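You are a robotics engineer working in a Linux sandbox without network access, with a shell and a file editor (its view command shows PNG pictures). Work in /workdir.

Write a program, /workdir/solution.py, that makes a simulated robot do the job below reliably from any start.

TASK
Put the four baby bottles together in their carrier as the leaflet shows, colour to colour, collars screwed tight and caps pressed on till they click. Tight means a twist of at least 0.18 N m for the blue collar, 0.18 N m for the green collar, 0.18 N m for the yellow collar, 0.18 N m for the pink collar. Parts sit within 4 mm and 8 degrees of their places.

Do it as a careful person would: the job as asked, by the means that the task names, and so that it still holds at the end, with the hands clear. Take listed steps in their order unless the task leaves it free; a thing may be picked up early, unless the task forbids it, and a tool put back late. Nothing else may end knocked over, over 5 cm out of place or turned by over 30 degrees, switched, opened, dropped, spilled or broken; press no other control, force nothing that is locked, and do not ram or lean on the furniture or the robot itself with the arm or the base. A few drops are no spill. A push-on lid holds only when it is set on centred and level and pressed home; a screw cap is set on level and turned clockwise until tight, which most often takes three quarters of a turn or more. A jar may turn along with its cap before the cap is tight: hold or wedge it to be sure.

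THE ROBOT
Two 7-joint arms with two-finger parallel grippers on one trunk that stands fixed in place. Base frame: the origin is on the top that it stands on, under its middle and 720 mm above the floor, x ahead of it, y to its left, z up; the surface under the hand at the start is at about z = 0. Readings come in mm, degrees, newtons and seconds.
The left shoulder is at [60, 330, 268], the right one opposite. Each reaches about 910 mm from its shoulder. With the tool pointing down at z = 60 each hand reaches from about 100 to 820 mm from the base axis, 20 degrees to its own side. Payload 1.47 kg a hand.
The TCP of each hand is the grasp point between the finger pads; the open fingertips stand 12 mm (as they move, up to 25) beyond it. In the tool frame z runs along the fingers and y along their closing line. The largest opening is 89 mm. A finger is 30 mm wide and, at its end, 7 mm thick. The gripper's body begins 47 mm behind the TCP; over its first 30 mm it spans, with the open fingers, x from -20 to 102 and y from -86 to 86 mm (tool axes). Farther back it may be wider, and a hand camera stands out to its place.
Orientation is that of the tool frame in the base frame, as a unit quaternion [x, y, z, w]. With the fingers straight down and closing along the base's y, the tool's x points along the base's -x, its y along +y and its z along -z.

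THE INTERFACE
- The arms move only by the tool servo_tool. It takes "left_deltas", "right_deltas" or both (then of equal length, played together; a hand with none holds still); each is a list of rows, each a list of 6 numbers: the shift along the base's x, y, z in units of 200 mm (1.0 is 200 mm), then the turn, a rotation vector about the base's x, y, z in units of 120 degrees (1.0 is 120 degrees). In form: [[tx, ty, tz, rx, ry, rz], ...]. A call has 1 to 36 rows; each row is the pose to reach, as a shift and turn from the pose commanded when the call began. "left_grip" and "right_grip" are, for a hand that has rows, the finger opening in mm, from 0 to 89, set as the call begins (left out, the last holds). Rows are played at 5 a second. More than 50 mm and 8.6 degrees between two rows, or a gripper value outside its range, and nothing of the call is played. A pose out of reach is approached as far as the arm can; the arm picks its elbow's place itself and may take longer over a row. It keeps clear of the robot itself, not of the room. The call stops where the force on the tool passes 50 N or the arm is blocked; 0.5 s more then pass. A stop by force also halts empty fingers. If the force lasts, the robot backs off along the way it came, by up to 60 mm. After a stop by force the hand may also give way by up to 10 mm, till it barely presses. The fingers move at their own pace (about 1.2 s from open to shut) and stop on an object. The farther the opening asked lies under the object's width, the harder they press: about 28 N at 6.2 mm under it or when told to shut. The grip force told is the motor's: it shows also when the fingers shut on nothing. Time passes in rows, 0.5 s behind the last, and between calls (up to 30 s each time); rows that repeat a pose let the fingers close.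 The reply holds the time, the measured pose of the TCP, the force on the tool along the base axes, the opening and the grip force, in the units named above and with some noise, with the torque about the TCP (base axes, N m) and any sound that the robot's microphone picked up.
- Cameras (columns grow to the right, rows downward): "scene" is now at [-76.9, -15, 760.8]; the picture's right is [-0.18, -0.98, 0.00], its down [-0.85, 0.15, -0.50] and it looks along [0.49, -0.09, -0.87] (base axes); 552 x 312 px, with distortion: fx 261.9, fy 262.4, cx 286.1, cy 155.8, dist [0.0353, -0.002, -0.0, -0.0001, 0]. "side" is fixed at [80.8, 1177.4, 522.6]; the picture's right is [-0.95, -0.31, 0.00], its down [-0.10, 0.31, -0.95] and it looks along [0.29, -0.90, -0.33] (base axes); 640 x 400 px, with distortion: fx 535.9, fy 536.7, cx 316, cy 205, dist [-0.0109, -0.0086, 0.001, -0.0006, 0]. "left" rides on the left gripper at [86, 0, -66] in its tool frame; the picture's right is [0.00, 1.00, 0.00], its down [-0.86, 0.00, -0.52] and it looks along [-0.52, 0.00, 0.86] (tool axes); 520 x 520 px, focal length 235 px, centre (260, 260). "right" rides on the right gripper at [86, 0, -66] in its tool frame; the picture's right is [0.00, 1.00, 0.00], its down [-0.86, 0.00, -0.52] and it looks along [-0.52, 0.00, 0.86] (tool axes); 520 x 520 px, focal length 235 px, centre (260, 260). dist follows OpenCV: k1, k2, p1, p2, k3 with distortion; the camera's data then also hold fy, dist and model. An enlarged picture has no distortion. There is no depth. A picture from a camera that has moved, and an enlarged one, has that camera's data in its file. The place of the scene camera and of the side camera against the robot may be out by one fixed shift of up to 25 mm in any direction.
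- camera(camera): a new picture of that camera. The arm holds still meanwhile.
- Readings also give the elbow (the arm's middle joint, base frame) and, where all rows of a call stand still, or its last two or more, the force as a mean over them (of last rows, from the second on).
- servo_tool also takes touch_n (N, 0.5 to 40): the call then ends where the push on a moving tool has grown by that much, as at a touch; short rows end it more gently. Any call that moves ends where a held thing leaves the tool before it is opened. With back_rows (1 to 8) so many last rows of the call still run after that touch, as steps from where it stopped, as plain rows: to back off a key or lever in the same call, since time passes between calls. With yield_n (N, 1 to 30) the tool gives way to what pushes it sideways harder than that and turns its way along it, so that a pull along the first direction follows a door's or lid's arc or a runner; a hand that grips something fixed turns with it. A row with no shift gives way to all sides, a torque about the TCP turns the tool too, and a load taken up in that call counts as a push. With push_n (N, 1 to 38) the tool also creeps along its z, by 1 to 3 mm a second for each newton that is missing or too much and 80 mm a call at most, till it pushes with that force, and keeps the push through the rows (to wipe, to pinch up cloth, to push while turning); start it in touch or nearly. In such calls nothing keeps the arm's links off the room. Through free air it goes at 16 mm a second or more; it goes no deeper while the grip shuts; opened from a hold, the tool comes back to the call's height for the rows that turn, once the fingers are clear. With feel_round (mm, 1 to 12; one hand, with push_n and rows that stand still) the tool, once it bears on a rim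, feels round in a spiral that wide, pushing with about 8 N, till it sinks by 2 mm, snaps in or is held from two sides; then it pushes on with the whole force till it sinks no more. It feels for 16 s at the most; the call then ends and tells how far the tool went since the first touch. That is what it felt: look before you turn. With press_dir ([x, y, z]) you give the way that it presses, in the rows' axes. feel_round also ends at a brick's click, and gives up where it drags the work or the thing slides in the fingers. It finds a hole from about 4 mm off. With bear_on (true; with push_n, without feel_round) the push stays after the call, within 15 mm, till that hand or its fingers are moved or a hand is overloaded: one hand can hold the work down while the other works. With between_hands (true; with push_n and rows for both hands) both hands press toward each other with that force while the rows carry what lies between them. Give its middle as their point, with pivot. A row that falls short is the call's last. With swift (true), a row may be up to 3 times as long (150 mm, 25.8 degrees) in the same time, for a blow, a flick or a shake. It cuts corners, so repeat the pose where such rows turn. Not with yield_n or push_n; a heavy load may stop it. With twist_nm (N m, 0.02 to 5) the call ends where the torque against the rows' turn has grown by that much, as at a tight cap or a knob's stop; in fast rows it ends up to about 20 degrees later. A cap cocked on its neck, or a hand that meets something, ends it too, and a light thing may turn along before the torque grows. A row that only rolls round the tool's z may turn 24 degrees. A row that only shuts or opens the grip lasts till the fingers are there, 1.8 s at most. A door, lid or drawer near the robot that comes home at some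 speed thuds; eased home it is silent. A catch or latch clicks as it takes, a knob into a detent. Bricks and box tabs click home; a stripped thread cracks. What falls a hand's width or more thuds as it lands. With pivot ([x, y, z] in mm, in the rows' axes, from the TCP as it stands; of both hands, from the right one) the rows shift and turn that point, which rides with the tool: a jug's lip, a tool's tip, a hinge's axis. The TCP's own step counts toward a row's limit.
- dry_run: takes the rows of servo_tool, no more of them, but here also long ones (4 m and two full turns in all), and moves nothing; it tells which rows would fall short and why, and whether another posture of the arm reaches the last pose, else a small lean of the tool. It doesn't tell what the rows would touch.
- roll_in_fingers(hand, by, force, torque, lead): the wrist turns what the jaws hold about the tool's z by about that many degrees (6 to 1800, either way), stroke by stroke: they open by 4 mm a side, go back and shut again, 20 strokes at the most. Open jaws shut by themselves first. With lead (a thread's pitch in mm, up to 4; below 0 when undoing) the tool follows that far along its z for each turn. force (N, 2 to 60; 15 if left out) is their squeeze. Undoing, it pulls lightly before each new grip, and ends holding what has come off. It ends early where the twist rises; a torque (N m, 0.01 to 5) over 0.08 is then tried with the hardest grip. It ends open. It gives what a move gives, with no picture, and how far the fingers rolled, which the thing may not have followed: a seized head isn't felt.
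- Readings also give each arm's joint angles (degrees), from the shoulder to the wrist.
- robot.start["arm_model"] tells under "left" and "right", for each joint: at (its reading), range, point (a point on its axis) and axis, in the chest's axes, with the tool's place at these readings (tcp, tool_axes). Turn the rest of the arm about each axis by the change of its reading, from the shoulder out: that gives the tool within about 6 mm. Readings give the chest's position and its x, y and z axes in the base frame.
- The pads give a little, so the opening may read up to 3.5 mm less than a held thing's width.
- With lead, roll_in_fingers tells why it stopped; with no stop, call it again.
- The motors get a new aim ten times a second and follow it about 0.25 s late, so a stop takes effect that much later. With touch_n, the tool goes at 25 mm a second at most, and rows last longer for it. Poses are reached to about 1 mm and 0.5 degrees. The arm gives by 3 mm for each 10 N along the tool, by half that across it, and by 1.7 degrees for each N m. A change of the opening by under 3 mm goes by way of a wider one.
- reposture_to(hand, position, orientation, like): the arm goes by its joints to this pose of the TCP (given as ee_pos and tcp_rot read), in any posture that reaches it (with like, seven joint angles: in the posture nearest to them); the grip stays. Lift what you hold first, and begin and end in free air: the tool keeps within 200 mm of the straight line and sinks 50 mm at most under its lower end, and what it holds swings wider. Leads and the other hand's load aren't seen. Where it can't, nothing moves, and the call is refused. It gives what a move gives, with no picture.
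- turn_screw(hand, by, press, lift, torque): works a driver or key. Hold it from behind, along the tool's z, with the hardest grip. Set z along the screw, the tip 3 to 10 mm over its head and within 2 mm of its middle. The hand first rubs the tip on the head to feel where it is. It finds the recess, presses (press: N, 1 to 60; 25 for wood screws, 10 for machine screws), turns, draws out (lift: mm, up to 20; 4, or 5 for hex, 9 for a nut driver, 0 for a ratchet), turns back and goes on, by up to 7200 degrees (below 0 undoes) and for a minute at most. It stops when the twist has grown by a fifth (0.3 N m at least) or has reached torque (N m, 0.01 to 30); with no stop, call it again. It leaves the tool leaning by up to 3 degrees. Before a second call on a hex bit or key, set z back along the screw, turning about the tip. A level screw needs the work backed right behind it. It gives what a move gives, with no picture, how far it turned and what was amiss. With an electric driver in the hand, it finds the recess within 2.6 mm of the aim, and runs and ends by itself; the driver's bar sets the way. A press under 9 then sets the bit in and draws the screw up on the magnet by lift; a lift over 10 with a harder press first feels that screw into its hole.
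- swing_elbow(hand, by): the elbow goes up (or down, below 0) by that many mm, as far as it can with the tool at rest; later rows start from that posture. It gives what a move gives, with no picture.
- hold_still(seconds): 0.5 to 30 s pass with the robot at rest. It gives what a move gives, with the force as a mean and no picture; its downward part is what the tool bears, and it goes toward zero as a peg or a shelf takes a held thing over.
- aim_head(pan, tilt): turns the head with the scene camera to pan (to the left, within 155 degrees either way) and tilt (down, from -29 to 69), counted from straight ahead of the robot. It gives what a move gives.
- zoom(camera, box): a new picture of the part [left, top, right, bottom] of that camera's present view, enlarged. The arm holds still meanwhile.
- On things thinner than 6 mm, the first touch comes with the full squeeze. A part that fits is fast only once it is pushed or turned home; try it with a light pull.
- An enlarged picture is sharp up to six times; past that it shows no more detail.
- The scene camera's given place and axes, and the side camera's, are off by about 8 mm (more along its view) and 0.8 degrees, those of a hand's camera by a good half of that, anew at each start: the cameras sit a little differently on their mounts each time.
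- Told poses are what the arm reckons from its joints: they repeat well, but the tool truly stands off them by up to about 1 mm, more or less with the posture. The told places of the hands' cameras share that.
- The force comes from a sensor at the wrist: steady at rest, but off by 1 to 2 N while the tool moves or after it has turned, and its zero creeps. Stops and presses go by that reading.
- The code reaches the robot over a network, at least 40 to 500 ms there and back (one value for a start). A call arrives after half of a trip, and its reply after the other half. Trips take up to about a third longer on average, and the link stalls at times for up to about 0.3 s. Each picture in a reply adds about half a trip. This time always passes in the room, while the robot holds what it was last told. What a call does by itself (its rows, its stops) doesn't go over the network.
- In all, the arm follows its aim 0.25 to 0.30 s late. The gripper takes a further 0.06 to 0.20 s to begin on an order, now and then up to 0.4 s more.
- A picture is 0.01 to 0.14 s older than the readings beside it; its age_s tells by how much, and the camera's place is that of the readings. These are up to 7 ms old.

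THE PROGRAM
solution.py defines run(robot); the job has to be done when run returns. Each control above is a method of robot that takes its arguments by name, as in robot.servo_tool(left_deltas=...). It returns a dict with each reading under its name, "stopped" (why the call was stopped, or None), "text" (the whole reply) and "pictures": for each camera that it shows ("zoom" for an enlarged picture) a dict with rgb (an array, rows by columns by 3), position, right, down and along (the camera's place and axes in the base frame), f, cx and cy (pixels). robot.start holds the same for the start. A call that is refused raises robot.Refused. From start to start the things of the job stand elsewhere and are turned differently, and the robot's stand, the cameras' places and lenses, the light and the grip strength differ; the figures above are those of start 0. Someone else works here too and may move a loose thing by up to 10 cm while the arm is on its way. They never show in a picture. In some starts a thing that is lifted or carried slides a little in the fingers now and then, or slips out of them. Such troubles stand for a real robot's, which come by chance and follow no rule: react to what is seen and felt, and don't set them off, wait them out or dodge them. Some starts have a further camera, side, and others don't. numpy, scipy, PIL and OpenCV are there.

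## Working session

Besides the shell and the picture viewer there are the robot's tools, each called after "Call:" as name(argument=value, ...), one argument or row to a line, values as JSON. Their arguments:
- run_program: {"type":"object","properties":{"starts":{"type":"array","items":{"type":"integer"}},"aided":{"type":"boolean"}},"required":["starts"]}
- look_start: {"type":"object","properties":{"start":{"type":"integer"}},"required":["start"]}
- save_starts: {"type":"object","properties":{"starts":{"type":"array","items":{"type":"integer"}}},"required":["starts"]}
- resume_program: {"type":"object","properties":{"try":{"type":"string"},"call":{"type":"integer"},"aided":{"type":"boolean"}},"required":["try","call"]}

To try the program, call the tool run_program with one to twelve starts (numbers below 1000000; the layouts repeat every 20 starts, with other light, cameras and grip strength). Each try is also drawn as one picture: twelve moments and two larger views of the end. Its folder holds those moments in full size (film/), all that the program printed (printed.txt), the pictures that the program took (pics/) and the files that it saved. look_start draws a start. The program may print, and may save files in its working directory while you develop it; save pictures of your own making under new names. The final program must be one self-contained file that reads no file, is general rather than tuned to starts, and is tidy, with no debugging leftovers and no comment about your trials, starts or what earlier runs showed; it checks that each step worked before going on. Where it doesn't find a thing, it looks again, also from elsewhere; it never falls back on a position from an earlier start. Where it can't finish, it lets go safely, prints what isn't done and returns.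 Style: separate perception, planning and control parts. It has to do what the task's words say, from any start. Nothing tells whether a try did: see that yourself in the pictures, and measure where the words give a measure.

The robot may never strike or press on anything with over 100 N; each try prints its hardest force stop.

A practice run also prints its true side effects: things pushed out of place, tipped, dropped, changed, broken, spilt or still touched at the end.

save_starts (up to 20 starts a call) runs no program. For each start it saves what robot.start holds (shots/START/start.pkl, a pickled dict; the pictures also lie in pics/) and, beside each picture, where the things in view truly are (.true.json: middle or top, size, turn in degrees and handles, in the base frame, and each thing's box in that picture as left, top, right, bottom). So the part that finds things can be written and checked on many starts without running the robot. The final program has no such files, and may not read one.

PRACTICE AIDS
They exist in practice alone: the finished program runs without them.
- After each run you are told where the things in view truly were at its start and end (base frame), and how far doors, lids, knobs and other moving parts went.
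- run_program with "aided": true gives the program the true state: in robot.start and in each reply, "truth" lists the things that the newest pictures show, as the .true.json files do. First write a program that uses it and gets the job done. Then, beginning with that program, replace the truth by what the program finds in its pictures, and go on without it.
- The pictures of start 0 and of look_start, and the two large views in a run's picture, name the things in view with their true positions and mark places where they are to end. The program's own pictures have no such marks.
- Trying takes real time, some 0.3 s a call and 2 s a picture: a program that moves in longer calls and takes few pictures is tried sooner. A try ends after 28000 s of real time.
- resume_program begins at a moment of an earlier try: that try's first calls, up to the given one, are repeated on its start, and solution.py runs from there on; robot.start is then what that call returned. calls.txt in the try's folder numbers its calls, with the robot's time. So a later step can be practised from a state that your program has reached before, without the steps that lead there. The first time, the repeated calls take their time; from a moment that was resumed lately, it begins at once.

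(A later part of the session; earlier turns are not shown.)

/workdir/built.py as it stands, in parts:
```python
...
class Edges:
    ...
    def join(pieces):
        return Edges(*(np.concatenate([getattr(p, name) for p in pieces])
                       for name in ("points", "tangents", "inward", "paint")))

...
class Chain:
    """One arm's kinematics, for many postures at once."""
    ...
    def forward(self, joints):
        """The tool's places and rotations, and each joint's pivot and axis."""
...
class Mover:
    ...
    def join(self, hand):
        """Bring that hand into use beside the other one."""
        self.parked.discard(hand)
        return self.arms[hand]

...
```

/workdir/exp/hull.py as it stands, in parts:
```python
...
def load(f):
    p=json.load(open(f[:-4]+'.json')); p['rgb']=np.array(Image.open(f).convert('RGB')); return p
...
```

```bash
cd /workdir && grep -n "hardest press" runs/038_start1010/log.txt | head -3 | cut -c1-260; ./lg 038_start1010 256 296 170 | grep -v "close snug" | cut -c1-200; grep -c "hardest press" runs/03[5-8]*/log.txt
```

```text
317:#278 [450]    r 6 {}  [558.2 342.8  58.1] [-168.   -7.   65.] F [1.0, 0.2, 2.9] Mz 0.01 w 34.6 28 q [ 89 102 -83  53  46  20  60] the right forearm leant on something, up to 41 N | hardest press of base, trunk or arm so far: 39 N
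321:#280 [452]    r 2 {}  [557.9 342.   46.6] [-167.   -6.   64.] F [1.3, 0.1, 3.1] Mz 0.04 w 34.6 28 q [ 88 102 -82  52  46  19  60] hardest press of base, trunk or arm so far: 39 N
322:#281 [454]    r 10 {'touch_n': 3}  [557.6 342.9  28.3] [-167.   -6.   64.] F [0.2, 0.0, 1.0] Mz 0.01 w 34.6 28 q [ 87 104 -83  49  45  20  63] hardest press of base, trunk or arm so far: 39 N | stopped in row 9: touch
#256 [404] l 3 {} [182.6 200.6 65. ] [140. 0. -28.] F [-0.1, 0.2, -0.3] Mz -0.02 w 26.6 28
#258 [408] l 19 {} [ 371.2 -112.3 181.1] [150. 0. -28.] F [0.2, 0.0, -0.6] Mz 0.0 w 26.6 28
#259 [408] examine_held -> True origin [15.2 0.2 37.5] lean -26.7 roll -0.9
#259 [408] examine_seat -> 0.64 carrier [367.4 -70.5 0. ] 90.8 yellow bottle [ 367.2 -111. 62.9] t0.0 ERR [-0.8 -0. -0.1] tilt 0
#260 [410] l 2 {} [ 370.4 -113.2 176.6] [150. -1. -27.] F [0.3, -0.2, -0.2] Mz -0.01 w 26.6 28
#261 [412] l 7 {touch_n: 5} [ 369.6 -113.2 152.2] [150. -1. -27.] F [0.0, -0.1, 1.0] Mz 0.01 w 26.6 28 stopped in row 7: touch
#262 [413] l 1 {left_grip: 40.0} [ 369.6 -113.1 152.2] [150. -1. -27.] F [0.1, 0.2, 0.1] Mz 0.01 w 40.3 0
#263 [415] l 3 {} [ 394.5 -128.1 210. ] [150. -1. -27.] F [-0.4, 0.1, 0.0] Mz -0.01 w 40.3 0
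#264 [415] fit (teat, green)
#264 [415] next_transfer -> right teat [528.3 275.6 12.4] t110.0 ERR [0.3 0.6 0.4] tilt 112 lean 86 cost 0.8 open 49 goal [576. 348. 24.8] t22
#266 [423] l 23 {} [179.6 559.3 350.1] [-118. 0. -0.] F [-0.4, 0.0, 0.0] Mz 0.0 w 40.3 0
#268 [431] r 36 {right_grip: 49.0} [499.1 279. 198.1] [ -7. 0. -24.] F [-0.6, -0.8, -0.1] Mz 0.05 w 49.7 0
#269 [433] r 4 {} [499.7 277.5 89.9] [ -6. -0. -24.] F [-0.7, -0.4, -0.2] Mz 0.04 w 49.7 0
#272 [438] r 2 {} [499.8 277.9 81.2] [ -8. 1. -26.] F [-0.5, -0.6, -0.2] Mz 0.04 w 49.7 0
#273 [441] r 8 {touch_n: 5} [524.1 275.9 31.4] [ -8. 1. -26.] F [-0.3, 0.1, -0.2] Mz -0.01 w 49.7 0
#274 [442] r 1 {right_grip: 0.0} [524. 275.9 31.3] [ -8. 1. -26.] F [-0.2, 0.1, 0.0] Mz -0.01 w 34.6 28
#275 [443] r 3 {} [524.3 276.1 56.2] [ -8. 1. -26.] F [0.0, 0.3, -0.5] Mz -0.03 w 34.6 28
#277 [448] r 20 {} [497.8 258.4 64.3] [-134. -5. 45.] F [0.7, 0.6, 3.2] Mz 0.0 w 34.6 28
#278 [450] r 6 {} [558.2 342.8 58.1] [-168. -7. 65.] F [1.0, 0.2, 2.9] Mz 0.01 w 34.6 28 the right forearm leant on something, up to 41 N | hardest press of base, trunk o
#279 [450] examine_held -> True origin [-15.7 -0.3 20. ] lean 85.4 roll 0.5
#280 [452] r 2 {} [557.9 342. 46.6] [-167. -6. 64.] F [1.3, 0.1, 3.1] Mz 0.04 w 34.6 28 hardest press of base, trunk or arm so far: 39 N
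#281 [454] r 10 {touch_n: 3} [557.6 342.9 28.3] [-167. -6. 64.] F [0.2, 0.0, 1.0] Mz 0.01 w 34.6 28 hardest press of base, trunk or arm so far: 39 N | stopped in row 9: t
#282 [455] r 1 {right_grip: 49.0} [557.5 342.9 28.2] [-167. -6. 64.] F [0.0, -0.1, 0.1] Mz 0.02 w 48.2 0 hardest press of base, trunk or arm so far: 39 N
#283 [457] r 3 {} [502.7 323.9 55.7] [-167. -6. 64.] F [-0.1, -0.1, -0.2] Mz 0.01 w 48.2 0 hardest press of base, trunk or arm so far: 39 N
#283 [457] next_transfer -> left teat [639.6 259. 22. ] t0.9 ERR [-1.4 0. 0. ] tilt 0 lean 0 cost 0.2 open 40 goal [366.8 -30.5 132.9] t0
#285 [465] r 34 {} [ 179.4 -559.7 350.2] [118. 0. -0.] F [-1.3, 0.7, -0.3] Mz 0.0 w 48.2 0 hardest press of base, trunk or arm so far: 39 N
#287 [470] l 21 {left_grip: 40.0} [638.9 260.3 101.2] [-94. 0. -1.] F [-0.6, 0.4, 0.3] Mz -0.01 w 40.3 0 hardest press of base, trunk or arm so far: 39 N
#290 [474] l 2 {} [641.2 258.9 92.7] [-94. 0. -0.] F [-0.4, -0.1, 0.3] Mz 0.0 w 40.3 0 hardest press of base, trunk or arm so far: 39 N
#291 [478] l 8 {touch_n: 5} [640.7 258.4 38. ] [-94. -0. -0.] F [0.1, 0.2, 0.1] Mz 0.0 w 40.3 0 hardest press of base, trunk or arm so far: 39 N
#292 [479] l 1 {left_grip: 0.0} [640.7 258.3 37.8] [-94. -0. -0.] F [0.3, 0.2, -0.1] Mz 0.0 w 26.3 28 hardest press of base, trunk or arm so far: 39 N
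#293 [480] l 3 {} [641. 258.7 62.2] [-94. -0. -0.] F [-0.2, 0.3, 0.1] Mz -0.01 w 26.3 28 hardest press of base, trunk or arm so far: 39 N
#295 [487] l 27 {} [366.1 -30.6 177.5] [135. 0. -0.] F [0.3, 0.0, -0.3] Mz 0.0 w 26.3 28 hardest press of base, trunk or arm so far: 39 N
#296 [487] examine_held -> True origin [-0.9 0.1 38.5] lean -1.2 roll -0.4
#296 [487] examine_seat -> 0.58 carrier [367.6 -70.6 0. ] 90.8 green bottle [367.5 -30.5 63.1] t0.0 ERR [ 0.5 -0.5 0.1] tilt 0
runs/035_start1004/log.txt:0
runs/036_start1004/log.txt:0
runs/037_start1019/log.txt:0
runs/038_start1001/log.txt:0
runs/038_start1002/log.txt:0
runs/038_start1010/log.txt:280
runs/038_start1012/log.txt:0
runs/038_start1017/log.txt:0
runs/038_start1084/log.txt:0
runs/038_start1093/log.txt:0
runs/038_start1099/log.txt:0
```

```bash
cd /workdir && cat pv; ./pv 038_start1010 296 301 324 329
```

```text
#!/usr/bin/env python
# pv RUN call...: the pictures taken at (or first after) those calls -> view/a.png
import sys,re,glob,os
sys.path.insert(0,'/workdir'); import tools, numpy as np, cv2
from PIL import Image
ims=[];lab=[];run=None
for a in sys.argv[1:]:
    if '_start' in a:
        run=f'/workdir/runs/{a}'
        P=[(int(m[1]),int(m[2])) for l in open(run+'/log.txt') if (m:=re.match(r'#(\d+) \[\d+\]   (?:zoom|camera) (\d+)',l))]
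        have=sorted((int(os.path.basename(f).split('_')[0]),f) for f in glob.glob(run+'/pics/*.png')); have=[h for h in have if h[0]>0]; continue
    n,k=next(p for p in P if p[0]>=int(a)); ims.append(np.array(Image.open(have[k-1][1]).convert('RGB'))); lab.append(f'{run[-2:]} #{n}')
tools.montage(ims,min(4,len(ims)) if len(ims)!=6 else 3,'/workdir/view/a.png',0.6,lab)
```

```bash
cd /workdir && cat src/e_plan.py
```

```text
# ======================================================================================
# Planning
# ======================================================================================


class Chain:
    """One arm's kinematics, for many postures at once."""
    READY = np.array([0.0, 0.0, 0.0, 110.0, 0.0, 70.0, 0.0])

    def __init__(self, model, chest):
        self.at = np.radians(model["at"])
        self.low, self.high = np.radians(np.add(model["range"], [6, -6])).T
        self.pivots, self.axes = np.add(model["point"], chest), unit(model["axis"])
        self.tool = Pose(np.add(model["tcp"], chest), Rotation.from_matrix(np.transpose(model["tool_axes"])).as_matrix())
        self.base = self.pivots[0] * [1, 1, 0]
        self.side = np.sign(self.base[1])

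    def forward(self, joints):
        """The tool's places and rotations, and each joint's pivot and axis."""
        rotation, shift = np.tile(np.eye(3), (len(joints), 1, 1)), 0.0
        pivots, axes = [], []
        for pivot, axis, turn in zip(self.pivots, self.axes, (joints - self.at).T):
            pivots.append(rotation @ pivot + shift)
            axes.append(rotation @ axis)
            rotation = rotation @ Rotation.from_rotvec(np.outer(turn, axis)).as_matrix()
            shift = pivots[-1] - rotation @ pivot
        return rotation @ self.tool.position + shift, rotation @ self.tool.rotation, np.stack(pivots, 1), np.stack(axes, 1)

    def usual(self, pose):
        """A posture near the one in which the arm usually takes that pose."""
        azimuth = bearing(pose.backed(150).position - self.base)
        roll = (pose.attitude[0] - azimuth) % 360 - 180
        return self.READY + self.side * np.array([-azimuth, 0, 0, 0, 0, 0, roll])

    def solve(self, poses):
        """Joint angles for the poses, and which of the poses they reach."""
        places, rotations = map(np.array, zip(*poses))
        joints = np.radians([self.usual(pose) for pose in poses])
        for _ in range(30):
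            place, rotation, pivots, axes = self.forward(joints)
            miss = np.c_[(places - place) / 300, Rotation.from_matrix(rotations @ rotation.mT).as_rotvec()]
            levers = np.concatenate([np.cross(axes, place[:, None] - pivots) / 300, axes], 2)
            for _ in range(2):
                step = (levers @ np.linalg.solve(levers.mT @ levers + 1e-3 * np.eye(6), miss[..., None]))[..., 0]
                levers[((joints <= self.low) & (step < 0)) | ((joints >= self.high) & (step > 0))] = 0
            joints = np.clip(joints + step / np.maximum(np.abs(step).max(1, keepdims=True) / 0.4, 1), self.low, self.high)
        forearms = np.linspace(pivots[:, 3], pivots[:, 5], 8)
        clear = Trunk.post_distance(forearms).min(0) > 70
        return np.degrees(joints), clear & (np.linalg.norm(miss, axis=1) * 300 < 1.0)


@cache
def hand_cloud(opening):
    """Points (x, y, z, room wanted round it) on the outside of the hand and the wrist, in the tool frame."""
    cloud = [(0.0, 0.0, z, 62.0) for z in range(-170, -300, -40)]
    for low, high in gripper_boxes(opening):
        spacing, room = (8, 1.5) if high[2] > -40 else (14, 6.0)
        grid = np.array(list(product(*(np.linspace(a, b, int((b - a) / spacing) + 2) for a, b in zip(low, high)))))
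        cloud += [(*point, room) for point in grid[box_distance(grid, low, high) > -1e-6]]
    return np.array(cloud)


def placed(cloud, poses):
    return np.array([cloud[:, :3] @ rotation.T + position for position, rotation in poses])


def clearances(cloud, poses, bodies, ample=20.0):
    """For each pose and each body, the room left between the body and a cloud that rides on the tool."""
    points = placed(cloud, poses)
    wanted = np.broadcast_to(cloud[:, 3], points.shape[:2])
    room = np.empty((len(poses), len(bodies)))
    for k, body in enumerate(bodies):
        offset = points - body.middle
        near = np.einsum("ijk,ijk->ij", offset, offset) < (body.size + ample + wanted) ** 2
        gaps = np.full(near.shape, ample)
        gaps[near] = body.distance(points[near]) - wanted[near]
        room[:, k] = gaps.min(1)
    return room


@dataclass
class Grip:
    """A part as it sits in the tool frame, the width the fingers close to, and how awkward that is."""
    held: Part
    width: float
    effort: float = 0.0

    @staticmethod
    def on(part, lean, height, offset, bite, effort):
        """The fingers pinch the part at that height, offset along their width and bite behind their tips."""
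        axis = about([0, 1, 0], -lean) @ -UP
        width = 2 * part.shape.radius_at(height + np.linspace(-bite, 2, 8)).max()
        pinch = np.array([offset, 0.0, finger_reach(width) - bite])
        return Grip(replace(part, origin=pinch - height * axis, axis=axis), width, effort)

    def near(self, part, rotation):
        """The tool pose that holds the part so, turned as little as may be from that rotation."""
        rotation = swing(rotation @ self.held.axis, part.axis) @ rotation
        return Pose(part.origin - rotation @ self.held.origin, rotation)

    def fall(self, goal):
        """How far over a standing goal the part must be let go for the hand to stay off the table."""
        cloud = hand_cloud(round(self.width))
        overhang = ((self.held.origin - cloud[:, :3]) @ self.held.axis + cloud[:, 3]).max() - goal.origin[2]
        return min(overhang + 0.5, 12.0) if goal.tilt < 1 and overhang > 0 else 0.0

    def pads(self, opening):
        """Points in the tool frame that the fingertips sweep as they shut."""
        across = np.linspace(self.width - 2, opening + 2, 3) / 2
        return np.array(list(product((-12, -4, 4, 12), [*across, *-across], finger_reach(self.width) - np.arange(0, 21, 7))))

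    def poses(self, part):
        """The tool poses, all round the part's axis, that hold it so."""
        first = self.near(part, Pose.facing(part.origin, bearing(part.axis)).rotation if part.tilt < 170 else np.eye(3))
        return [self.near(part, about(part.axis, turn) @ first.rotation) for turn in range(0, 360, 15)]


def upright_grips(part):
    """Grips from over the part's top that leave its foot free."""
    lowest = {"bottle": 95.5, "teat": 11.3, "collar": 2.5, "cap": 11.0}[part.kind]
    for lean in (0, 10, -10, 20, -20, 28, -28):
        offset, (cos, sin, _) = -7 * np.clip(lean / 20, -1, 1), np.abs(heading(lean))
        yield Grip.on(part, lean, lowest + (15 - abs(offset)) * sin + 5 * cos, offset, 5, abs(lean) / 10)


def side_grips(part, leans):
    """Grips at so many degrees to the part's axis, for turning it over."""
    heights = {"bottle": (50, 66), "teat": (8.5,), "collar": (7,), "cap": (15,)}[part.kind]
    for (rank, lean), height, offset, bite in product(enumerate(leans), heights, (0, -8, 8), (10, 5)):
        yield Grip.on(part, lean, height, offset, bite, 0.5 * rank + abs(offset) / 8 + (10 - bite) / 5)


class Stance(NamedTuple):
    """A pose at which to take or leave a part, and how wide to open there."""
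    cost: float
    pose: Pose
    opening: float


class Transfer(NamedTuple):
    hand: str
    part: Part
    grip: Grip
    pick: Stance
    goal: Part


STAND_OFF = 65.0
FAR_REACH, PULL = 800.0, 180.0
LEAD_IN = {"bottle": 42.0, "teat": 30.0, "collar": 58.0, "cap": 52.0}
RIGHTS_ITSELF = {"bottle": 8, "teat": 22, "collar": 35, "cap": 20}
LIES_AT = {"bottle": 90, "teat": 110, "collar": 90, "cap": 102}


class GripPlanner:
    """Chooses hands, grips and poses that keep clear of what is on the table."""

    def __init__(self, table, chains):
        self.table, self.chains = table, chains
        self.shunned = []

    def shun(self, hand, pose):
        """Remember that a pose did not work."""
        self.shunned.append((hand, pose))

    def next_transfer(self, part, seat):
        """The transfer that seats the part, else one that brings it nearer to that, else None."""
        def near(body, room):
            gaps = {other: body.distance(other.surface()).min() for other in self.table.loose if other is not part}
            return sorted((other for other, gap in gaps.items() if gap < room), key=gaps.get)

        direct = [] if self.table.ground.towel.touches(part) else [(HANDS, part, upright_grips(part), [seat])]
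        attempts = in_turn(*map(self._clearings, near(seat, 3)), direct, *map(self._clearings, [part, *near(part, 70)]))
        return next(filter(None, (self.transfer(*attempt) for attempt in attempts)), None)

    def _clearings(self, part):
        """Hands, grips and goals for taking the part to another, free place.

        The towel may cling to a part that it touches. So the farther hand draws such a part off, which leaves the nearer
        one free to hold the cloth; where it cannot, the nearer hand first brings the part within its reach."""
        towel = self.table.ground.towel
        if not towel.touches(part):
            yield from self._moves(HANDS, part, self.free_spots(part))
            return
        near, far = Trunk.hands(towel.middle)
        if np.linalg.norm((part.middle - self.chains[far].base)[:2]) < FAR_REACH + 40:
            yield from self._moves([far], part, self.free_spots(part, np.linalg.norm(part.middle - towel.middle) + PULL))
        yield from self._moves([near], part, self._meeting_spots(part, far))

    def _moves(self, hands, part, spots):
        """Ways to take the part to one of the spots: upright if possible, else nearly so, else on its side."""
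        standing = [self._tilted(part, spot, 0) for spot in spots]
        yield hands, part, upright_grips(part), standing
        yield hands, part, side_grips(part, (55, 62, 45, -38)), standing
        if part.tilt > 25:
            teetering = [self._tilted(part, spot, RIGHTS_ITSELF[part.kind], turn).raised(fall)
                         for fall, spot, turn in product((0, 4), spots[:4], (0, 180))]
            yield hands, part, side_grips(part, (86, -56, 76, -62, -46)), teetering
            lying = [self._tilted(part, spot, LIES_AT[part.kind]) for spot in spots]
            yield hands, part, side_grips(part, (90, 110, 135, -135, 145, -145)), lying

    @staticmethod
    def _tilted(part, spot, tilt, turn=0):
        """The part on the table at spot, tilted toward the nearer arm or by a turn off that direction."""
        toward = heading(bearing(Trunk.COLUMNS[int(spot[1] < 0)] - spot[:2]) + turn)
        axis = about(np.cross(UP, toward), tilt) @ UP
        part = replace(part, origin=spot - part.shape.height / 2 * axis, axis=axis)
        return part.raised(spot[2] - part.lowest)

    def free_spots(self, part, off_towel=0.0):
        """Free places for the part that are handy for the arms, and at least so far from the towel's middle."""
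        spots, room = self._bare_spots(part)
        reach = np.linalg.norm(spots[:, None, :2] - Trunk.COLUMNS, axis=2)
        costs = (np.abs(reach.min(1) - 470) + 2 * np.maximum(reach.max(1) - 680, 0) * (part.tilt < 25)
                 + 0.4 * np.linalg.norm(spots - part.middle, axis=1) + 3 * np.maximum(90 - room, 0) + 300 * (spots[:, 2] > 0))
        if off_towel:
            costs += 10 * np.maximum(off_towel - np.linalg.norm(spots - self.table.ground.towel.middle, axis=1), 0)
        return self._scattered(spots, costs, part)

    def _meeting_spots(self, part, hand):
        """Free places for the part, as near to the towel as may be, from which that hand can take it."""
        spots, room = self._bare_spots(part)
        costs = (np.linalg.norm(spots - part.middle, axis=1) + np.linalg.norm(spots - self.table.ground.towel.middle, axis=1)
                 + 10 * np.maximum(np.linalg.norm(spots - self.chains[hand].base, axis=1) - FAR_REACH, 0)
                 + 2 * np.maximum(70 - room, 0))
        return self._scattered(spots, costs, part)

    def _bare_spots(self, part):
        """Bare places on the table that have room round them, and that room."""
        spots = self.table.ground.bare_places(35)
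        bodies = self.table.things(part) + self.table.fixtures("left")
        room = np.min([self.table.ground.towel.gap(spots)] + [body.distance(spots + 10 * UP) for body in bodies], axis=0)
        return spots[room > 50], room[room > 50]

    @staticmethod
    def _scattered(spots, costs, part, count=10):
        """The cheapest of the spots that lie well apart from each other and from the part."""
        chosen = [part.middle]
        for spot in spots[np.argsort(costs)]:
            if len(chosen) <= count and all(np.linalg.norm(spot - other) > 70 for other in chosen):
                chosen.append(spot)
        return chosen[1:]

    def transfer(self, hands, part, grips, goals):
        """The best way to bring the part to one of the goals with one of the grips, or None."""
        best, least = None, np.inf
        options = [(grip.effort + np.linalg.norm(part.middle - self.chains[hand].base) / 300, hand, grip)
                   for grip, hand in product(grips, hands)]
        for effort, hand, grip in sorted(options, key=lambda option: option[0]):
            pick = effort + 0.5 < least and self.stance(hand, grip, part, part)
            for rank, goal in enumerate(goals if pick else []):
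                fall = grip.fall(goal)
                cost, goal = effort + pick.cost + 0.3 * rank + fall / 4, goal.raised(fall) if fall else goal
                drop = cost + 0.5 < least and self.stance(hand, grip, goal, part)
                if drop and cost + drop.cost < least:
                    best, least = Transfer(hand, part, grip, pick, goal), cost + drop.cost
        return best

    def stance(self, hand, grip, part, *gone, like=None):
        """The best pose round the part's axis for that grip, with a way in and a way out, or None.

        Where like gives a pose, those that are turned little from it come first."""
        chain, things, fixtures = self.chains[hand], self.table.things(*gone), self.table.fixtures(hand)
        poses = [pose for pose in grip.poses(part) if self._tenable(chain, pose, grip.width)]
        if not poses:
            return None
        ways = [pose.backed(STAND_OFF) for pose in poses] + [pose.raised(LEAD_IN[part.kind]) for pose in poses]
        joints, reached = chain.solve(poses + ways)
        strain = np.where(reached, self._strain(joints), np.inf).reshape(3, -1).max(0)
        strain += [self._doubt(hand, pose) + self._sight_cost(pose.backed(STAND_OFF), part, things) for pose in poses]
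        strain += [like.apart(pose)[1] / 10 if like else 0.0 for pose in poses]
        stances = []
        for spare, effort in ((14, 0.0), (7, 2.0)):
            opening = round(grip.width + spare)
            open_ways = clearances(hand_cloud(opening), ways, things + fixtures).min(1).reshape(2, -1).min(0) > 2
            effort += 20 * self.table.ground.towel.covers(placed(grip.pads(opening), poses)).mean(1)
            costs = np.where(open_ways, strain + effort + self._crowding(poses, opening, part, things + fixtures), np.inf)
            stances += [Stance(cost, pose, opening) for cost, pose in zip(costs, poses) if cost < np.inf]
            if costs.min() < 2:
                break
        return min(stances, key=lambda stance: stance.cost, default=None)

    def _turns(self, hand, places, opening, bodies):
        """Poses, clockwise from one to the next, that point down at the first place, and the cost of each.

        The cost is infinite unless the hand, turned so, can be at all the places."""
        chain = self.chains[hand]
        yaws = bearing(places[0] - chain.base) + np.arange(315, 30, -15)
        poses = [Pose.facing(place, yaw) for place in places for yaw in yaws]
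        joints, reached = chain.solve(poses)
        clear = clearances(hand_cloud(opening), poses, bodies + self.table.fixtures(hand)).min(1) > 2
        costs = np.where(reached & clear, self._strain(joints), np.inf).reshape(len(places), -1).max(0)
        return poses[:len(yaws)], costs

    def stroke(self, part, tcp, opening):
        """The hand, the first pose and the angle of the longest clockwise turn that can be made straight over the part."""
        beside = [t for t in self.table.things() if np.linalg.norm((t.middle - part.middle)[:2]) > 20]
        strokes = []
        for hand in HANDS:
            poses, costs = self._turns(hand, [tcp, tcp + 40 * UP], opening, beside)
            for run in (list(run) for free, run in groupby(range(len(poses)), lambda k: costs[k] < np.inf) if free):
                cost = -len(run) / 4 + costs[run].min() + self._doubt(hand, poses[run[0]]) + (hand == "left")
                strokes.append((cost, hand, poses[run[0]], 15.0 * (len(run) - 1)))
        return min(strokes, key=lambda stroke: stroke[0])[1:] if strokes else None

    def on_towel(self, place, opening, way):
        """The hand, and a pose on the cloth near place from which it can make the shifts of that way; or None."""
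        towel = self.table.ground.towel
        spots = towel.cells[towel.depths > 10]
        for spot in spots[np.argsort(np.linalg.norm(spots - place, axis=1))[:600:5]]:
            tcp = spot + finger_reach(opening) * UP
            for hand in Trunk.hands(spot):
                poses, costs = self._turns(hand, [tcp, *(tcp + shift for shift in way)], opening, self.table.things())
                costs += [self._doubt(hand, pose) for pose in poses]
                if costs.min() < 10:
                    return hand, poses[costs.argmin()]
        return None

    def pins(self, hand, part, holder):
        """Poses in which that hand's shut fingertips hold the towel down beside the part that the holder has taken."""
        towel, chain = self.table.ground.towel, self.chains[hand]
        bodies = self.table.things() + self.table.fixtures(hand) + [part, holder]
        gaps = np.linalg.norm((towel.cells - part.middle)[:, :2], axis=1) - part.shape.radius
        order = np.argsort(np.abs(gaps - 40) - 2 * np.minimum(towel.depths, 20))
        for spot in towel.cells[order[:600:10]]:
            away = about(np.cross(UP, spot - holder.pose.backed(150).position), 20)
            turns = [away @ Pose.facing(spot, bearing(spot - chain.base) + yaw).rotation for yaw in range(45, 316, 30)]
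            poses = [Pose(spot + 3 * UP, rotation).backed(finger_reach(0)) for rotation in turns]
            ways = poses + [pose.raised(STAND_OFF) for pose in poses]
            joints, reached = chain.solve(ways)
            room = clearances(hand_cloud(0), ways, bodies, 40).min(1)
            costs = np.where(reached & (room > 12), self._strain(joints) - room / 15, np.inf).reshape(2, -1).max(0)
            if costs.min() < 5:
                yield poses[costs.argmin()]

    @staticmethod
    def _tenable(chain, pose, width):
        """Whether the hand stays over the table, leans no more than it can, and is near enough to its arm."""
        cloud = hand_cloud(round(width))
        return (angle_between(pose.rotation[:, 2], -UP) < 66 and (placed(cloud, [pose])[0, :, 2] - cloud[:, 3]).min() > 0
                and np.linalg.norm(pose.backed(247).position - chain.pivots[1]) < 730)

    @staticmethod
    def _strain(joints):
        """The cost of each posture's nearness to the arm's limits."""
        swivel, elbow, wrist = np.abs(joints[:, [2, 3, 6]]).T
        return wrist / 400 + np.maximum([swivel - 25, 40 - elbow, 2 * (elbow - 168), wrist - 140], 0).sum(0) / 8

    def _doubt(self, hand, pose):
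        tried = sum(who == hand and (pose.apart(failed) < (40, 25)).all() for who, failed in self.shunned)
        return 12.0 * tried + (angle_between(pose.rotation[:, 2], -UP) / 50) ** 2

    def _sight_cost(self, hover, part, things):
        """How much the things beside the part, and the towel, hide of it and of what it stands on."""
        line = np.linspace(part.middle * [1, 1, 0] + 10 * UP, part.middle, 6)
        eye = hover.position + hover.rotation @ [86, 0, -66]
        beside = [t for t in things if isinstance(t, Part) and 30 < np.linalg.norm((t.middle - part.middle)[:2]) < 130]
        veiled = self.table.ground.towel.covers(part.middle + np.outer(range(10, 70, 10), unit(eye - part.middle)))
        return 3.0 * (blocked(line, eye, beside).mean() + veiled.mean())

    def _crowding(self, poses, opening, part, bodies):
        """The cost of the open hand's nearness to the bodies at each pose; infinite where it would touch them."""
        cloud = hand_cloud(opening)
        room = clearances(cloud, poses, bodies)
        points = placed(cloud, poses)
        sunk = np.maximum(self.table.ground.height(points) - points[..., 2], 0).max(1)
        cost = (np.maximum(10 - room, 0) ** 2).sum(1) / 20 + sunk / 4
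        return np.where((room.min(1) > 0) & (clearances(cloud, poses[:1], [part]) > -1).all(), cost, np.inf)


class RoutePlanner:
    """Finds ways for a hand, and what it holds, round its arm's column and over the things on the table."""
    CRUISE = 200.0

    def __init__(self, table, chains):
        self.table, self.chains = table, chains
        self.random = np.random.default_rng(0)

    def routes(self, hand, start, joints, goal, opening, held, company):
        """Lists of poses that lead from start to goal clear of everything and of the company, the plainest first."""
        chain, cloud = self.chains[hand], hand_cloud(round(opening))
        if held:
            cloud = np.r_[cloud, np.pad(held.surface(), ((0, 0), (0, 1)), constant_values=3.0)]
        floor = 0.0 if held or (start.apart(goal) < (60, 20)).all() else self.CRUISE
        first, last = self._polar(chain, start, joints), self._polar(chain, goal, chain.usual(goal))
        for vias in self._detours(first, last):
            sweep = self._sweep(chain, [first, *vias, last])
            lifts = self._lifts(sweep, cloud, floor, self.table.fixtures(hand) + company)
            if lifts is not None:
                route = [pose.raised(lift) for pose, lift in zip(sweep, lifts)]
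                if chain.solve(route[1:])[1].all():
                    yield route + [goal]

    @staticmethod
    def _polar(chain, pose, joints):
        """The pose as azimuth, radius and height about the arm's column, yaw against the azimuth, roll and pitch."""
        offset, (yaw, roll, pitch) = pose.position - chain.base, pose.attitude
        azimuth, wrist = bearing(offset), 180 + chain.side * joints[6]
        return np.array([azimuth, np.hypot(*offset[:2]), offset[2], wrist + (yaw - azimuth - wrist + 180) % 360 - 180, roll, pitch])

    def _detours(self, first, last):
        """Sets of poses to pass through: a straight line, then arcs, then ones drawn at random."""
        thirds = np.linspace(first, last, 4)[1:3]
        least = min(first[1], last[1], 260)
        sag = 0.9 * thirds[:, 1].mean() * (1 - np.cos(np.radians(first[0] - last[0]) / 2))
        for inward in (sag, sag + 60, sag + 140, 0, -80):
            yield [np.r_[via[0], max(via[1] - inward, least), via[2:]] for via in thirds]
        for _ in range(150):
            ends = [first + self.random.uniform(0, 0.6) * (last - first), last + self.random.uniform(0, 0.6) * (first - last)]
            yield [np.r_[end[0], self.random.uniform(least, max(end[1], 330)), end[2:] + self.random.normal(0, [20, 35, 3, 3])]
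                   for end in ends]

    @staticmethod
    def _sweep(chain, knots):
        steps = [knots[0]]
        for a, b in zip(knots, knots[1:]):
            length = np.linalg.norm([np.radians(b[0] - a[0]) * max(a[1], b[1]), *(b - a)[1:3]])
            steps += list(np.linspace(a, b, 2 + int(max(length / 28, np.abs(b - a)[3:].max() / 12)))[1:])
        return [Pose.facing(chain.base + radius * heading(azimuth) + height * UP, azimuth + yaw, roll, pitch)
                for azimuth, radius, height, yaw, roll, pitch in steps]

    def _lifts(self, poses, cloud, floor, fixtures):
        """How far to raise each pose so that the way rises once and falls once; None where that does not help."""
        things = self.table.things()
        if clearances(cloud, [pose.raised(150) for pose in poses[1:]], fixtures[:1]).min() < -1:
            return None
        points = placed(cloud, poses)
        ground = self.table.ground.height(points) if self.table.ground else 0.0
        lifts = np.maximum((ground + 20 + cloud[:, 3] - points[..., 2]).max(1), [floor - p.position[2] for p in poses]).clip(0)
        wanted = np.r_[[12.0] * len(things), np.minimum(clearances(cloud, poses[:1], fixtures)[0] - 1, 0)]
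        unsure = np.arange(len(poses))
        for _ in range(15):
            unsure = unsure[(clearances(cloud, [poses[k].raised(lifts[k]) for k in unsure], things + fixtures) < wanted).any(1)]
            if not len(unsure):
                rising, falling = np.maximum.accumulate(lifts), np.maximum.accumulate(lifts[::-1])[::-1]
                return ndimage.maximum_filter1d(np.minimum(rising, falling), 3)
            lifts[unsure] += 15
        return None
```

```bash
cd /workdir && cat src/f_control.py; sed -n 305,325p runs/038_start1010/log.txt | cut -c1-260; grep -n "elbow" runs/038_start1010/calls.txt | head -3 | cut -c1-300
```

```text
# ======================================================================================
# Control
# ======================================================================================


class Mishap(Exception):
    """A step did not go as planned."""


class Arm:
    """One arm with its gripper and its camera."""
    GIVE = 0.3

    def __init__(self, robot, hand, readings):
        self.robot, self.hand, self.readings = robot, hand, readings
        self.lens = Lens(robot.start["pictures"][hand], self.pose)
        self.grip = None
        self.clicked = False
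        self.slack = np.zeros(3)

    def _reading(self, name):
        return np.array(self.readings[f"{self.hand}_{name}"], float)

    @property
    def pose(self):
        return Pose(self._reading("ee_pos"), Rotation.from_quat(self._reading("tcp_rot")).as_matrix())

    @property
    def joints(self):
        return self._reading("joint angles")

    @property
    def opening(self):
        return float(self._reading("gripper_width"))

    @property
    def force(self):
        return self._reading("contact_force")

    @property
    def twist(self):
        return float(self._reading("moment")[2])

    @property
    def holding(self):
        """Whether the fingers press, and are as far apart as the part that they took is wide."""
        return self.grip is not None and -5 < self.opening - self.grip.width < 4 and self._reading("gripper_force") > 2

    def _call(self, control, **arguments):
        try:
            reply = getattr(self.robot, control)(**arguments)
        except self.robot.Refused as refusal:
            raise Mishap(f"{control} was refused: {refusal}") from None
        self.readings.update(reply)
        self.clicked |= any(line.startswith("heard") and ("snap" in line or "click" in line) for line in reply["text"].splitlines())
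        return reply

    def view(self, picture):
        return View(picture, self.lens, self.pose.position, self.opening)

    def look(self):
        return self.view(self._call("camera", camera=self.hand)["pictures"][self.hand])

    def zoom(self, points):
        return self.view(self._call("zoom", camera=self.hand, box=self.lens.frame(self.pose, points))["pictures"]["zoom"])

    def _rows(self, poses):
        """Shifts and turns, in mm and degrees, from where the tool is to each pose."""
        here, rows, last = self.pose, [], np.zeros(3)
        for position, rotation in poses:
            turn = Rotation.from_matrix(rotation @ here.rotation.T).as_rotvec(degrees=True)
            last = min(turn, turn - 360 * unit(turn), key=lambda option: np.linalg.norm(option - last))
            rows.append(np.r_[position - here.position, last])
        return np.array(rows)

    def _deltas(self, rows):
        return {f"{self.hand}_deltas": (np.asarray(rows) / np.repeat([200, 120], 3)).tolist()}

    def _play(self, rows, opening=None, **options):
        if opening is not None:
            options[f"{self.hand}_grip"] = float(opening)
        reply = self._call("servo_tool", **self._deltas(rows), **options)
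        self.slack *= not reply["stopped"]
        return reply

    def _steps(self, poses, stride):
        """Poses along the way through the given ones, a row's length apart."""
        corners = [self.pose, *poses]
        marks = np.r_[0, np.cumsum([(a.apart(b) / (stride, 8.0)).max() + 1e-6 for a, b in zip(corners, corners[1:])])]
        along = np.interp(np.linspace(0, marks[-1], int(marks[-1]) + 2)[1:], marks, np.arange(len(marks)))
        legs = np.minimum(along.astype(int), len(poses) - 1)
        return [corners[leg].toward(corners[leg + 1], share) for leg, share in zip(legs, along - legs)]

    def can_follow(self, poses):
        chosen = [poses[k] for k in np.unique(np.linspace(0, len(poses) - 1, 36).round().astype(int))]
        try:
            return "fall short" not in self.robot.dry_run(**self._deltas(self._rows(chosen)))["text"]
        except self.robot.Refused:
            return False

    def check_grip(self):
        if self.grip and not self.holding:
            raise Mishap(f"the {self.grip.held.name} is not in the fingers, which stand at {self.opening:.0f} mm")

    def follow(self, poses, opening=None):
        """Go through the poses in free air."""
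        while poses:
            poses = self._steps(poses, 24.0 if self.grip else 36.0)
            rows = self._rows(poses[:35])
            sharp = np.linalg.norm(np.diff(rows[:, 3:], axis=0), axis=1) > 8.5
            count = 1 + sharp.argmax() if sharp.any() else len(rows)
            stopped = self._play([*rows[:count], rows[count - 1]], opening)["stopped"]
            self.check_grip()
            if stopped or (self.pose.apart(poses[count - 1]) > (22, 8)).any():
                raise Mishap(f"the {self.hand} hand did not get through: {stopped or 'out of reach'}")
            poses, opening = poses[count:], None

    def feel(self, goal, force, stride=8.0):
        """Go straight to goal, but stop at a touch of that force."""
        rows = self._rows(self._steps([goal], max(stride, self.pose.apart(goal)[0] / 30)))
        self._play([*rows, rows[-1]], touch_n=force)
        self.check_grip()

    def set_opening(self, opening):
        self._play(np.zeros((1, 6)), opening)

    def pinch(self):
        """Shut the fingers while their tips press lightly on what is under them; tells whether they caught some of it."""
        self._play(np.zeros((8, 6)), 0, push_n=7)
        self.rise(40)
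        return self.opening > 0.8

    def pin(self):
        """Press on what is under the fingertips, and keep that up while the other hand works."""
        self._play(np.zeros((6, 6)), push_n=12, bear_on=True)

    def wipe(self, shift):
        """Move by shift with the fingertips pressing lightly."""
        self._play(np.outer([*np.linspace(0, 1, 10), 1], [*shift, 0, 0, 0]), push_n=4)

    def take_posture(self, joints):
        """Go over to the posture nearest to those joint angles, with the tool where it is."""
        self._call("reposture_to", hand=self.hand, position=self._reading("ee_pos").tolist(),
                   orientation=self._reading("tcp_rot").tolist(), like=list(map(float, joints)))
        self.check_grip()

    def bear_down(self, centre, push):
        """Push down over centre, and make up for the arm's giving way sideways under that force."""
        self._play(np.zeros((3, 6)), push_n=min(push, 20))
        shift = (centre - self.pose.position + self.GIVE * self.force) * [1, 1, 0] * max(push / 20, 1)
        self.slack = shift.copy()
        self._play([np.r_[shift * share, 0, 0, 0] for share in (0.4, 0.7, 1, 1)], push_n=push)

    def turn(self, degrees, pace=20.0, **options):
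        """Roll the tool clockwise, as seen from behind it; gives the angle made and whether the call was stopped."""
        before, count = self.pose.rotation, int(abs(degrees) / pace) + 1
        rows = [np.r_[0, 0, 0, before[:, 2] * degrees * k / count] for k in range(1, count + 1)]
        wrist = self.joints[6]
        stopped = self._play([*rows, rows[-1]], **options)["stopped"]
        made = Rotation.from_matrix(before.T @ self.pose.rotation).as_rotvec(degrees=True)[2]
        rough = (self.joints[6] - wrist) * (1 if self.hand == "right" else -1)
        return rough + (made - rough + 180) % 360 - 180, stopped

    def rise(self, height):
        """Go up from the pose last commanded, which after bearing down lies under and beside the tool."""
        self._play([np.r_[height * share * UP - self.slack, 0, 0, 0] for share in (0.7, 1, 1)])
        self.slack = np.zeros(3)
#270 [433]   zoom 80
#271 [433]   camera 81
#271 [433] close snug 0.46 score 0.69/80 teat [527.1 274.9  12.2] t112.0 ERR [-0.9 -0.1  0.2] tilt 112 moved [-1.2 -0.7 -0.2]
#271 [433] close snug 0.27 score 0.60/67 teat [541.1 273.   19.9] t92.9 ERR [13.1 -2.   7.9] tilt 112 moved [14.  -2.   7.7]
#271 [433] close snug 0.46 score 0.69/80 teat [527.1 274.9  12.2] t112.0 ERR [-0.9 -0.1  0.2] tilt 112 moved [ 1.9 -0.1 -2.7]
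#271 [433] close snug 0.46 score 0.69/80 teat [527.1 274.9  12.2] t112.0 ERR [-0.9 -0.1  0.2] tilt 112 moved [-0.1 -0.   0.1]
#271 [433] close snug 0.46 score 0.69/80 teat [527.1 274.9  12.2] t112.0 ERR [-0.9 -0.1  0.2] tilt 112 moved [ 0.4 -0.  -0.3]
#272 [438]    r 2 {}  [499.8 277.9  81.2] [ -8.   1. -26.] F [-0.5, -0.6, -0.2] Mz 0.04 w 49.7 0 q [ 54  63  15  49 -43  63 -94] 
#273 [441]    r 8 {'touch_n': 5}  [524.1 275.9  31.4] [ -8.   1. -26.] F [-0.3, 0.1, -0.2] Mz -0.01 w 49.7 0 q [ 54  73  14  40 -42  62 -96] 
#274 [442]    r 1 {'right_grip': 0.0}  [524.  275.9  31.3] [ -8.   1. -26.] F [-0.2, 0.1, 0.0] Mz -0.01 w 34.6 28 q [ 54  73  14  40 -42  62 -96] 
#275 [443]    r 3 {}  [524.3 276.1  56.2] [ -8.   1. -26.] F [0.0, 0.3, -0.5] Mz -0.03 w 34.6 28 q [ 54  71  14  40 -42  64 -97] 
#277 [448]    r 20 {}  [497.8 258.4  64.3] [-134.   -5.   45.] F [0.7, 0.6, 3.2] Mz 0.0 w 34.6 28 q [ 54  48   3  99  17 -13  -9] 
#278 [450]    r 6 {}  [558.2 342.8  58.1] [-168.   -7.   65.] F [1.0, 0.2, 2.9] Mz 0.01 w 34.6 28 q [ 89 102 -83  53  46  20  60] the right forearm leant on something, up to 41 N | hardest press of base, trunk or arm so far: 39 N
#279 [450]   zoom 82
#279 [450] close snug 0.45 score 0.78/53 teat [576.5 348.3  55.8] t21.4 ERR [-0.5  0.3  0.8] tilt 22 moved [0.2 0.1 0.7]
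#279 [450] examine_held -> True origin [-15.7  -0.3  20. ] lean 85.4 roll 0.5
#280 [452]    r 2 {}  [557.9 342.   46.6] [-167.   -6.   64.] F [1.3, 0.1, 3.1] Mz 0.04 w 34.6 28 q [ 88 102 -82  52  46  19  60] hardest press of base, trunk or arm so far: 39 N
#281 [454]    r 10 {'touch_n': 3}  [557.6 342.9  28.3] [-167.   -6.   64.] F [0.2, 0.0, 1.0] Mz 0.01 w 34.6 28 q [ 87 104 -83  49  45  20  63] hardest press of base, trunk or arm so far: 39 N | stopped in row 9: touch
#282 [455]    r 1 {'right_grip': 49.0}  [557.5 342.9  28.2] [-167.   -6.   64.] F [0.0, -0.1, 0.1] Mz 0.02 w 48.2 0 q [ 87 104 -83  49  45  20  63] hardest press of base, trunk or arm so far: 39 N
#283 [457]    r 3 {}  [502.7 323.9  55.7] [-167.   -6.   64.] F [-0.1, -0.1, -0.2] Mz 0.01 w 48.2 0 q [101  90 -68  76  23   9  70] hardest press of base, trunk or arm so far: 39 N
#283 [457] next_transfer -> left teat [639.6 259.   22. ] t0.9 ERR [-1.4  0.   0. ] tilt 0 lean 0 cost 0.2 open 40 goal [366.8 -30.5 132.9] t0
```

```bash
cd /workdir && cat exp/z1.py | head -30; cat > exp/fa1.py <<'EOF'
import sys,re,glob,pickle,numpy as np,importlib.util
spec=importlib.util.spec_from_file_location('S','/workdir/built.py'); S=importlib.util.module_from_spec(spec); sys.modules['S']=S; spec.loader.exec_module(S)
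st=pickle.load(open(glob.glob('/workdir/shots/*/start.pkl')[0],'rb'))
ch={h:S.Chain(st['arm_model'][h],st['chest position']) for h in S.HANDS}
print(np.round(ch['right'].pivots), np.degrees(ch['right'].low).round(), np.degrees(ch['right'].high).round())
for f in sorted(glob.glob('/workdir/runs/0*/log.txt')):
    if int(f.split('/')[3][:3])<20: continue
    out=[]
    for l in open(f):
        m=re.match(r'#(\d+) \[\d+\]    ([lr]) \d+ .*?\}\s+\[([^\]]*)\] \[([^\]]*)\].* q \[([^\]]*)\]',l)
        if not m: continue
        h='left' if m[2]=='l' else 'right'; q=np.array(m[5].split(),float)
        if len(q)!=7: continue
        p,r,piv,ax=ch[h].forward(np.radians(q)[None])
        e,w=piv[0,3],piv[0,5]
        mid=(e+w)/2
        if min(mid[2],e[2])<260: out.append(f'  #{m[1]} {m[2]} tcp {p[0].round()} q {q} elbow {e.round()} wrist {w.round()}'+(' LEANT' if 'leant' in l else ''))
        elif 'leant' in l: out.append('  LEANT '+l[:200])
    if out: print(f.split('/')[3],len(out)); print('\n'.join(out[:1]+out[-1:]+[o for o in out if 'LEANT' in o]))
EOF
python exp/fa1.py | cut -c1-200 | tail -70
```

```text
import sys,time,glob; sys.path.insert(0,'/workdir')
import os; os.chdir('/tmp')
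import importlib.util, numpy as np
spec=importlib.util.spec_from_file_location('solution','/workdir/solution.py'); S=importlib.util.module_from_spec(spec); sys.modules['solution']=S; spec.loader.exec_module(S)
import cv2, tools
ims=[];lab=[]
for run in sys.argv[1:]:
    st=sorted(glob.glob(f'/workdir/runs/{run}/state_*.pkl'),key=os.path.getmtime)[-1]
    f=S._load(st,None); V=S._load(f'/workdir/runs/{run}/views_a.pkl',None)
    for v in V: v.recolour()
    for name,vs in (('wide',V[::2]),('zoom',V[1::2])):
        t0=time.time(); r=f.scout._find(vs,[('collar','pink')],[],False)
        print(run,name,[(round(s.score,2),s.part.middle,round(s.part.tilt)) for s in r],f'{time.time()-t0:.1f}s')
    for v in V[1::2]:
        im=v.picture['rgb'].copy(); p=v.paints[...,3]>0.5; o=im.copy(); o[p]=(0,255,255); o[v.cloth>0]//=2
        for s in r:
            for q in v.project(s.part.edges(v.eye,2.5).points): cv2.circle(im,(int(q[0]),int(q[1])),1,(0,255,0),-1)
        ims.append(cv2.resize(np.vstack([im,o]),(400,800)))
tools.montage(ims,4,'/workdir/view/a.png',1)
[[  60. -330.  268.]
 [  60. -330.  268.]
 [  54. -528.  483.]
 [ 100. -510.  502.]
 [ 382. -302.  513.]
 [ 382. -302.  513.]
 [ 437. -249.  416.]] [-169. -110. -169.    3. -169.  -89. -169.] [169. 112. 169. 175. 169. 172. 169.]
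020_start24 1
  LEANT #159 [202]    r 8 {}  [ 421.4 -496.6  263.7] [120.  49.   0.] F [0.5, -0.2, -0.2] Mz -0.06 w 50.0 q [-14  15   8  99 -30 108  56] the right wrist leant on something, up to 67 N | hardest press
  LEANT #159 [202]    r 8 {}  [ 421.4 -496.6  263.7] [120.  49.   0.] F [0.5, -0.2, -0.2] Mz -0.06 w 50.0 q [-14  15   8  99 -30 108  56] the right wrist leant on something, up to 67 N | hardest press
  LEANT #159 [202]    r 8 {}  [ 421.4 -496.6  263.7] [120.  49.   0.] F [0.5, -0.2, -0.2] Mz -0.06 w 50.0 q [-14  15   8  99 -30 108  56] the right wrist leant on something, up to 67 N | hardest press
023_start33 3
  #150 l tcp [ 526. -413.  125.] q [ 51.  83.  13.  24.  45.  32. 108.] elbow [238.  92. 253.] wrist [ 446. -190.  228.]
  #153 l tcp [ 521. -415.  124.] q [ 51.  82.  14.  26.  45.  31. 108.] elbow [237.  91. 258.] wrist [ 442. -193.  228.]
024_start33 9
  #150 l tcp [ 517. -420.  139.] q [ 52.  82.  12.  24.  46.  32. 109.] elbow [235.  89. 258.] wrist [ 439. -196.  239.]
  #167 l tcp [ 518. -419.  141.] q [ 53.  81.   6.  25.  54.  33. 107.] elbow [235.  89. 262.] wrist [ 440. -196.  242.]
029_start41 5
  #203 l tcp [379. 676.  97.] q [ 20.  90. -77. 154. -16. -87.  86.] elbow [353. 278. 256.] wrist [169. 573. 207.]
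  #208 l tcp [338. 632.  88.] q [ 23.  92. -69. 164.  -6. -95.  83.] elbow [348. 261. 239.] wrist [125. 527. 189.]
031_start73 2
  #175 l tcp [ 469. -353.   43.] q [ 36.  77.  43.  47. -17.  43. -34.] elbow [277. 128. 296.] wrist [ 453. -166.  221.]
  #176 l tcp [ 449. -360.   37.] q [ 37.  77.  43.  48. -17.  43. -33.] elbow [274. 124. 296.] wrist [ 440. -174.  216.]
038_start1001 2
  #180 l tcp [423. 675.  68.] q [-95.  62.  56. 149.  11. -76. -50.] elbow [ 80. 605. 379.] wrist [294. 463. 140.]
  #181 l tcp [423. 675.  68.] q [-95.  62.  56. 149.  11. -76. -50.] elbow [ 80. 605. 379.] wrist [294. 463. 140.]
038_start1010 5
  #278 r tcp [558. 340.  53.] q [ 89. 102. -83.  53.  46.  20.  60.] elbow [117. -46. 201.] wrist [347. 207. 118.] LEANT
  #283 r tcp [513. 314.  54.] q [101.  90. -68.  76.  23.   9.  70.] elbow [ 52. -33. 248.] wrist [307. 177. 131.]
  #278 r tcp [558. 340.  53.] q [ 89. 102. -83.  53.  46.  20.  60.] elbow [117. -46. 201.] wrist [347. 207. 118.] LEANT
038_start1084 3
  #175 l tcp [492. 461.  74.] q [ 44.  72. -66. 157. -16. -84.  66.] elbow [299. 166. 338.] wrist [252. 471. 171.]
  #177 l tcp [495. 468.  61.] q [ 42.  75. -63. 155. -12. -85.  66.] elbow [306. 171. 321.] wrist [254. 476. 154.]
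```

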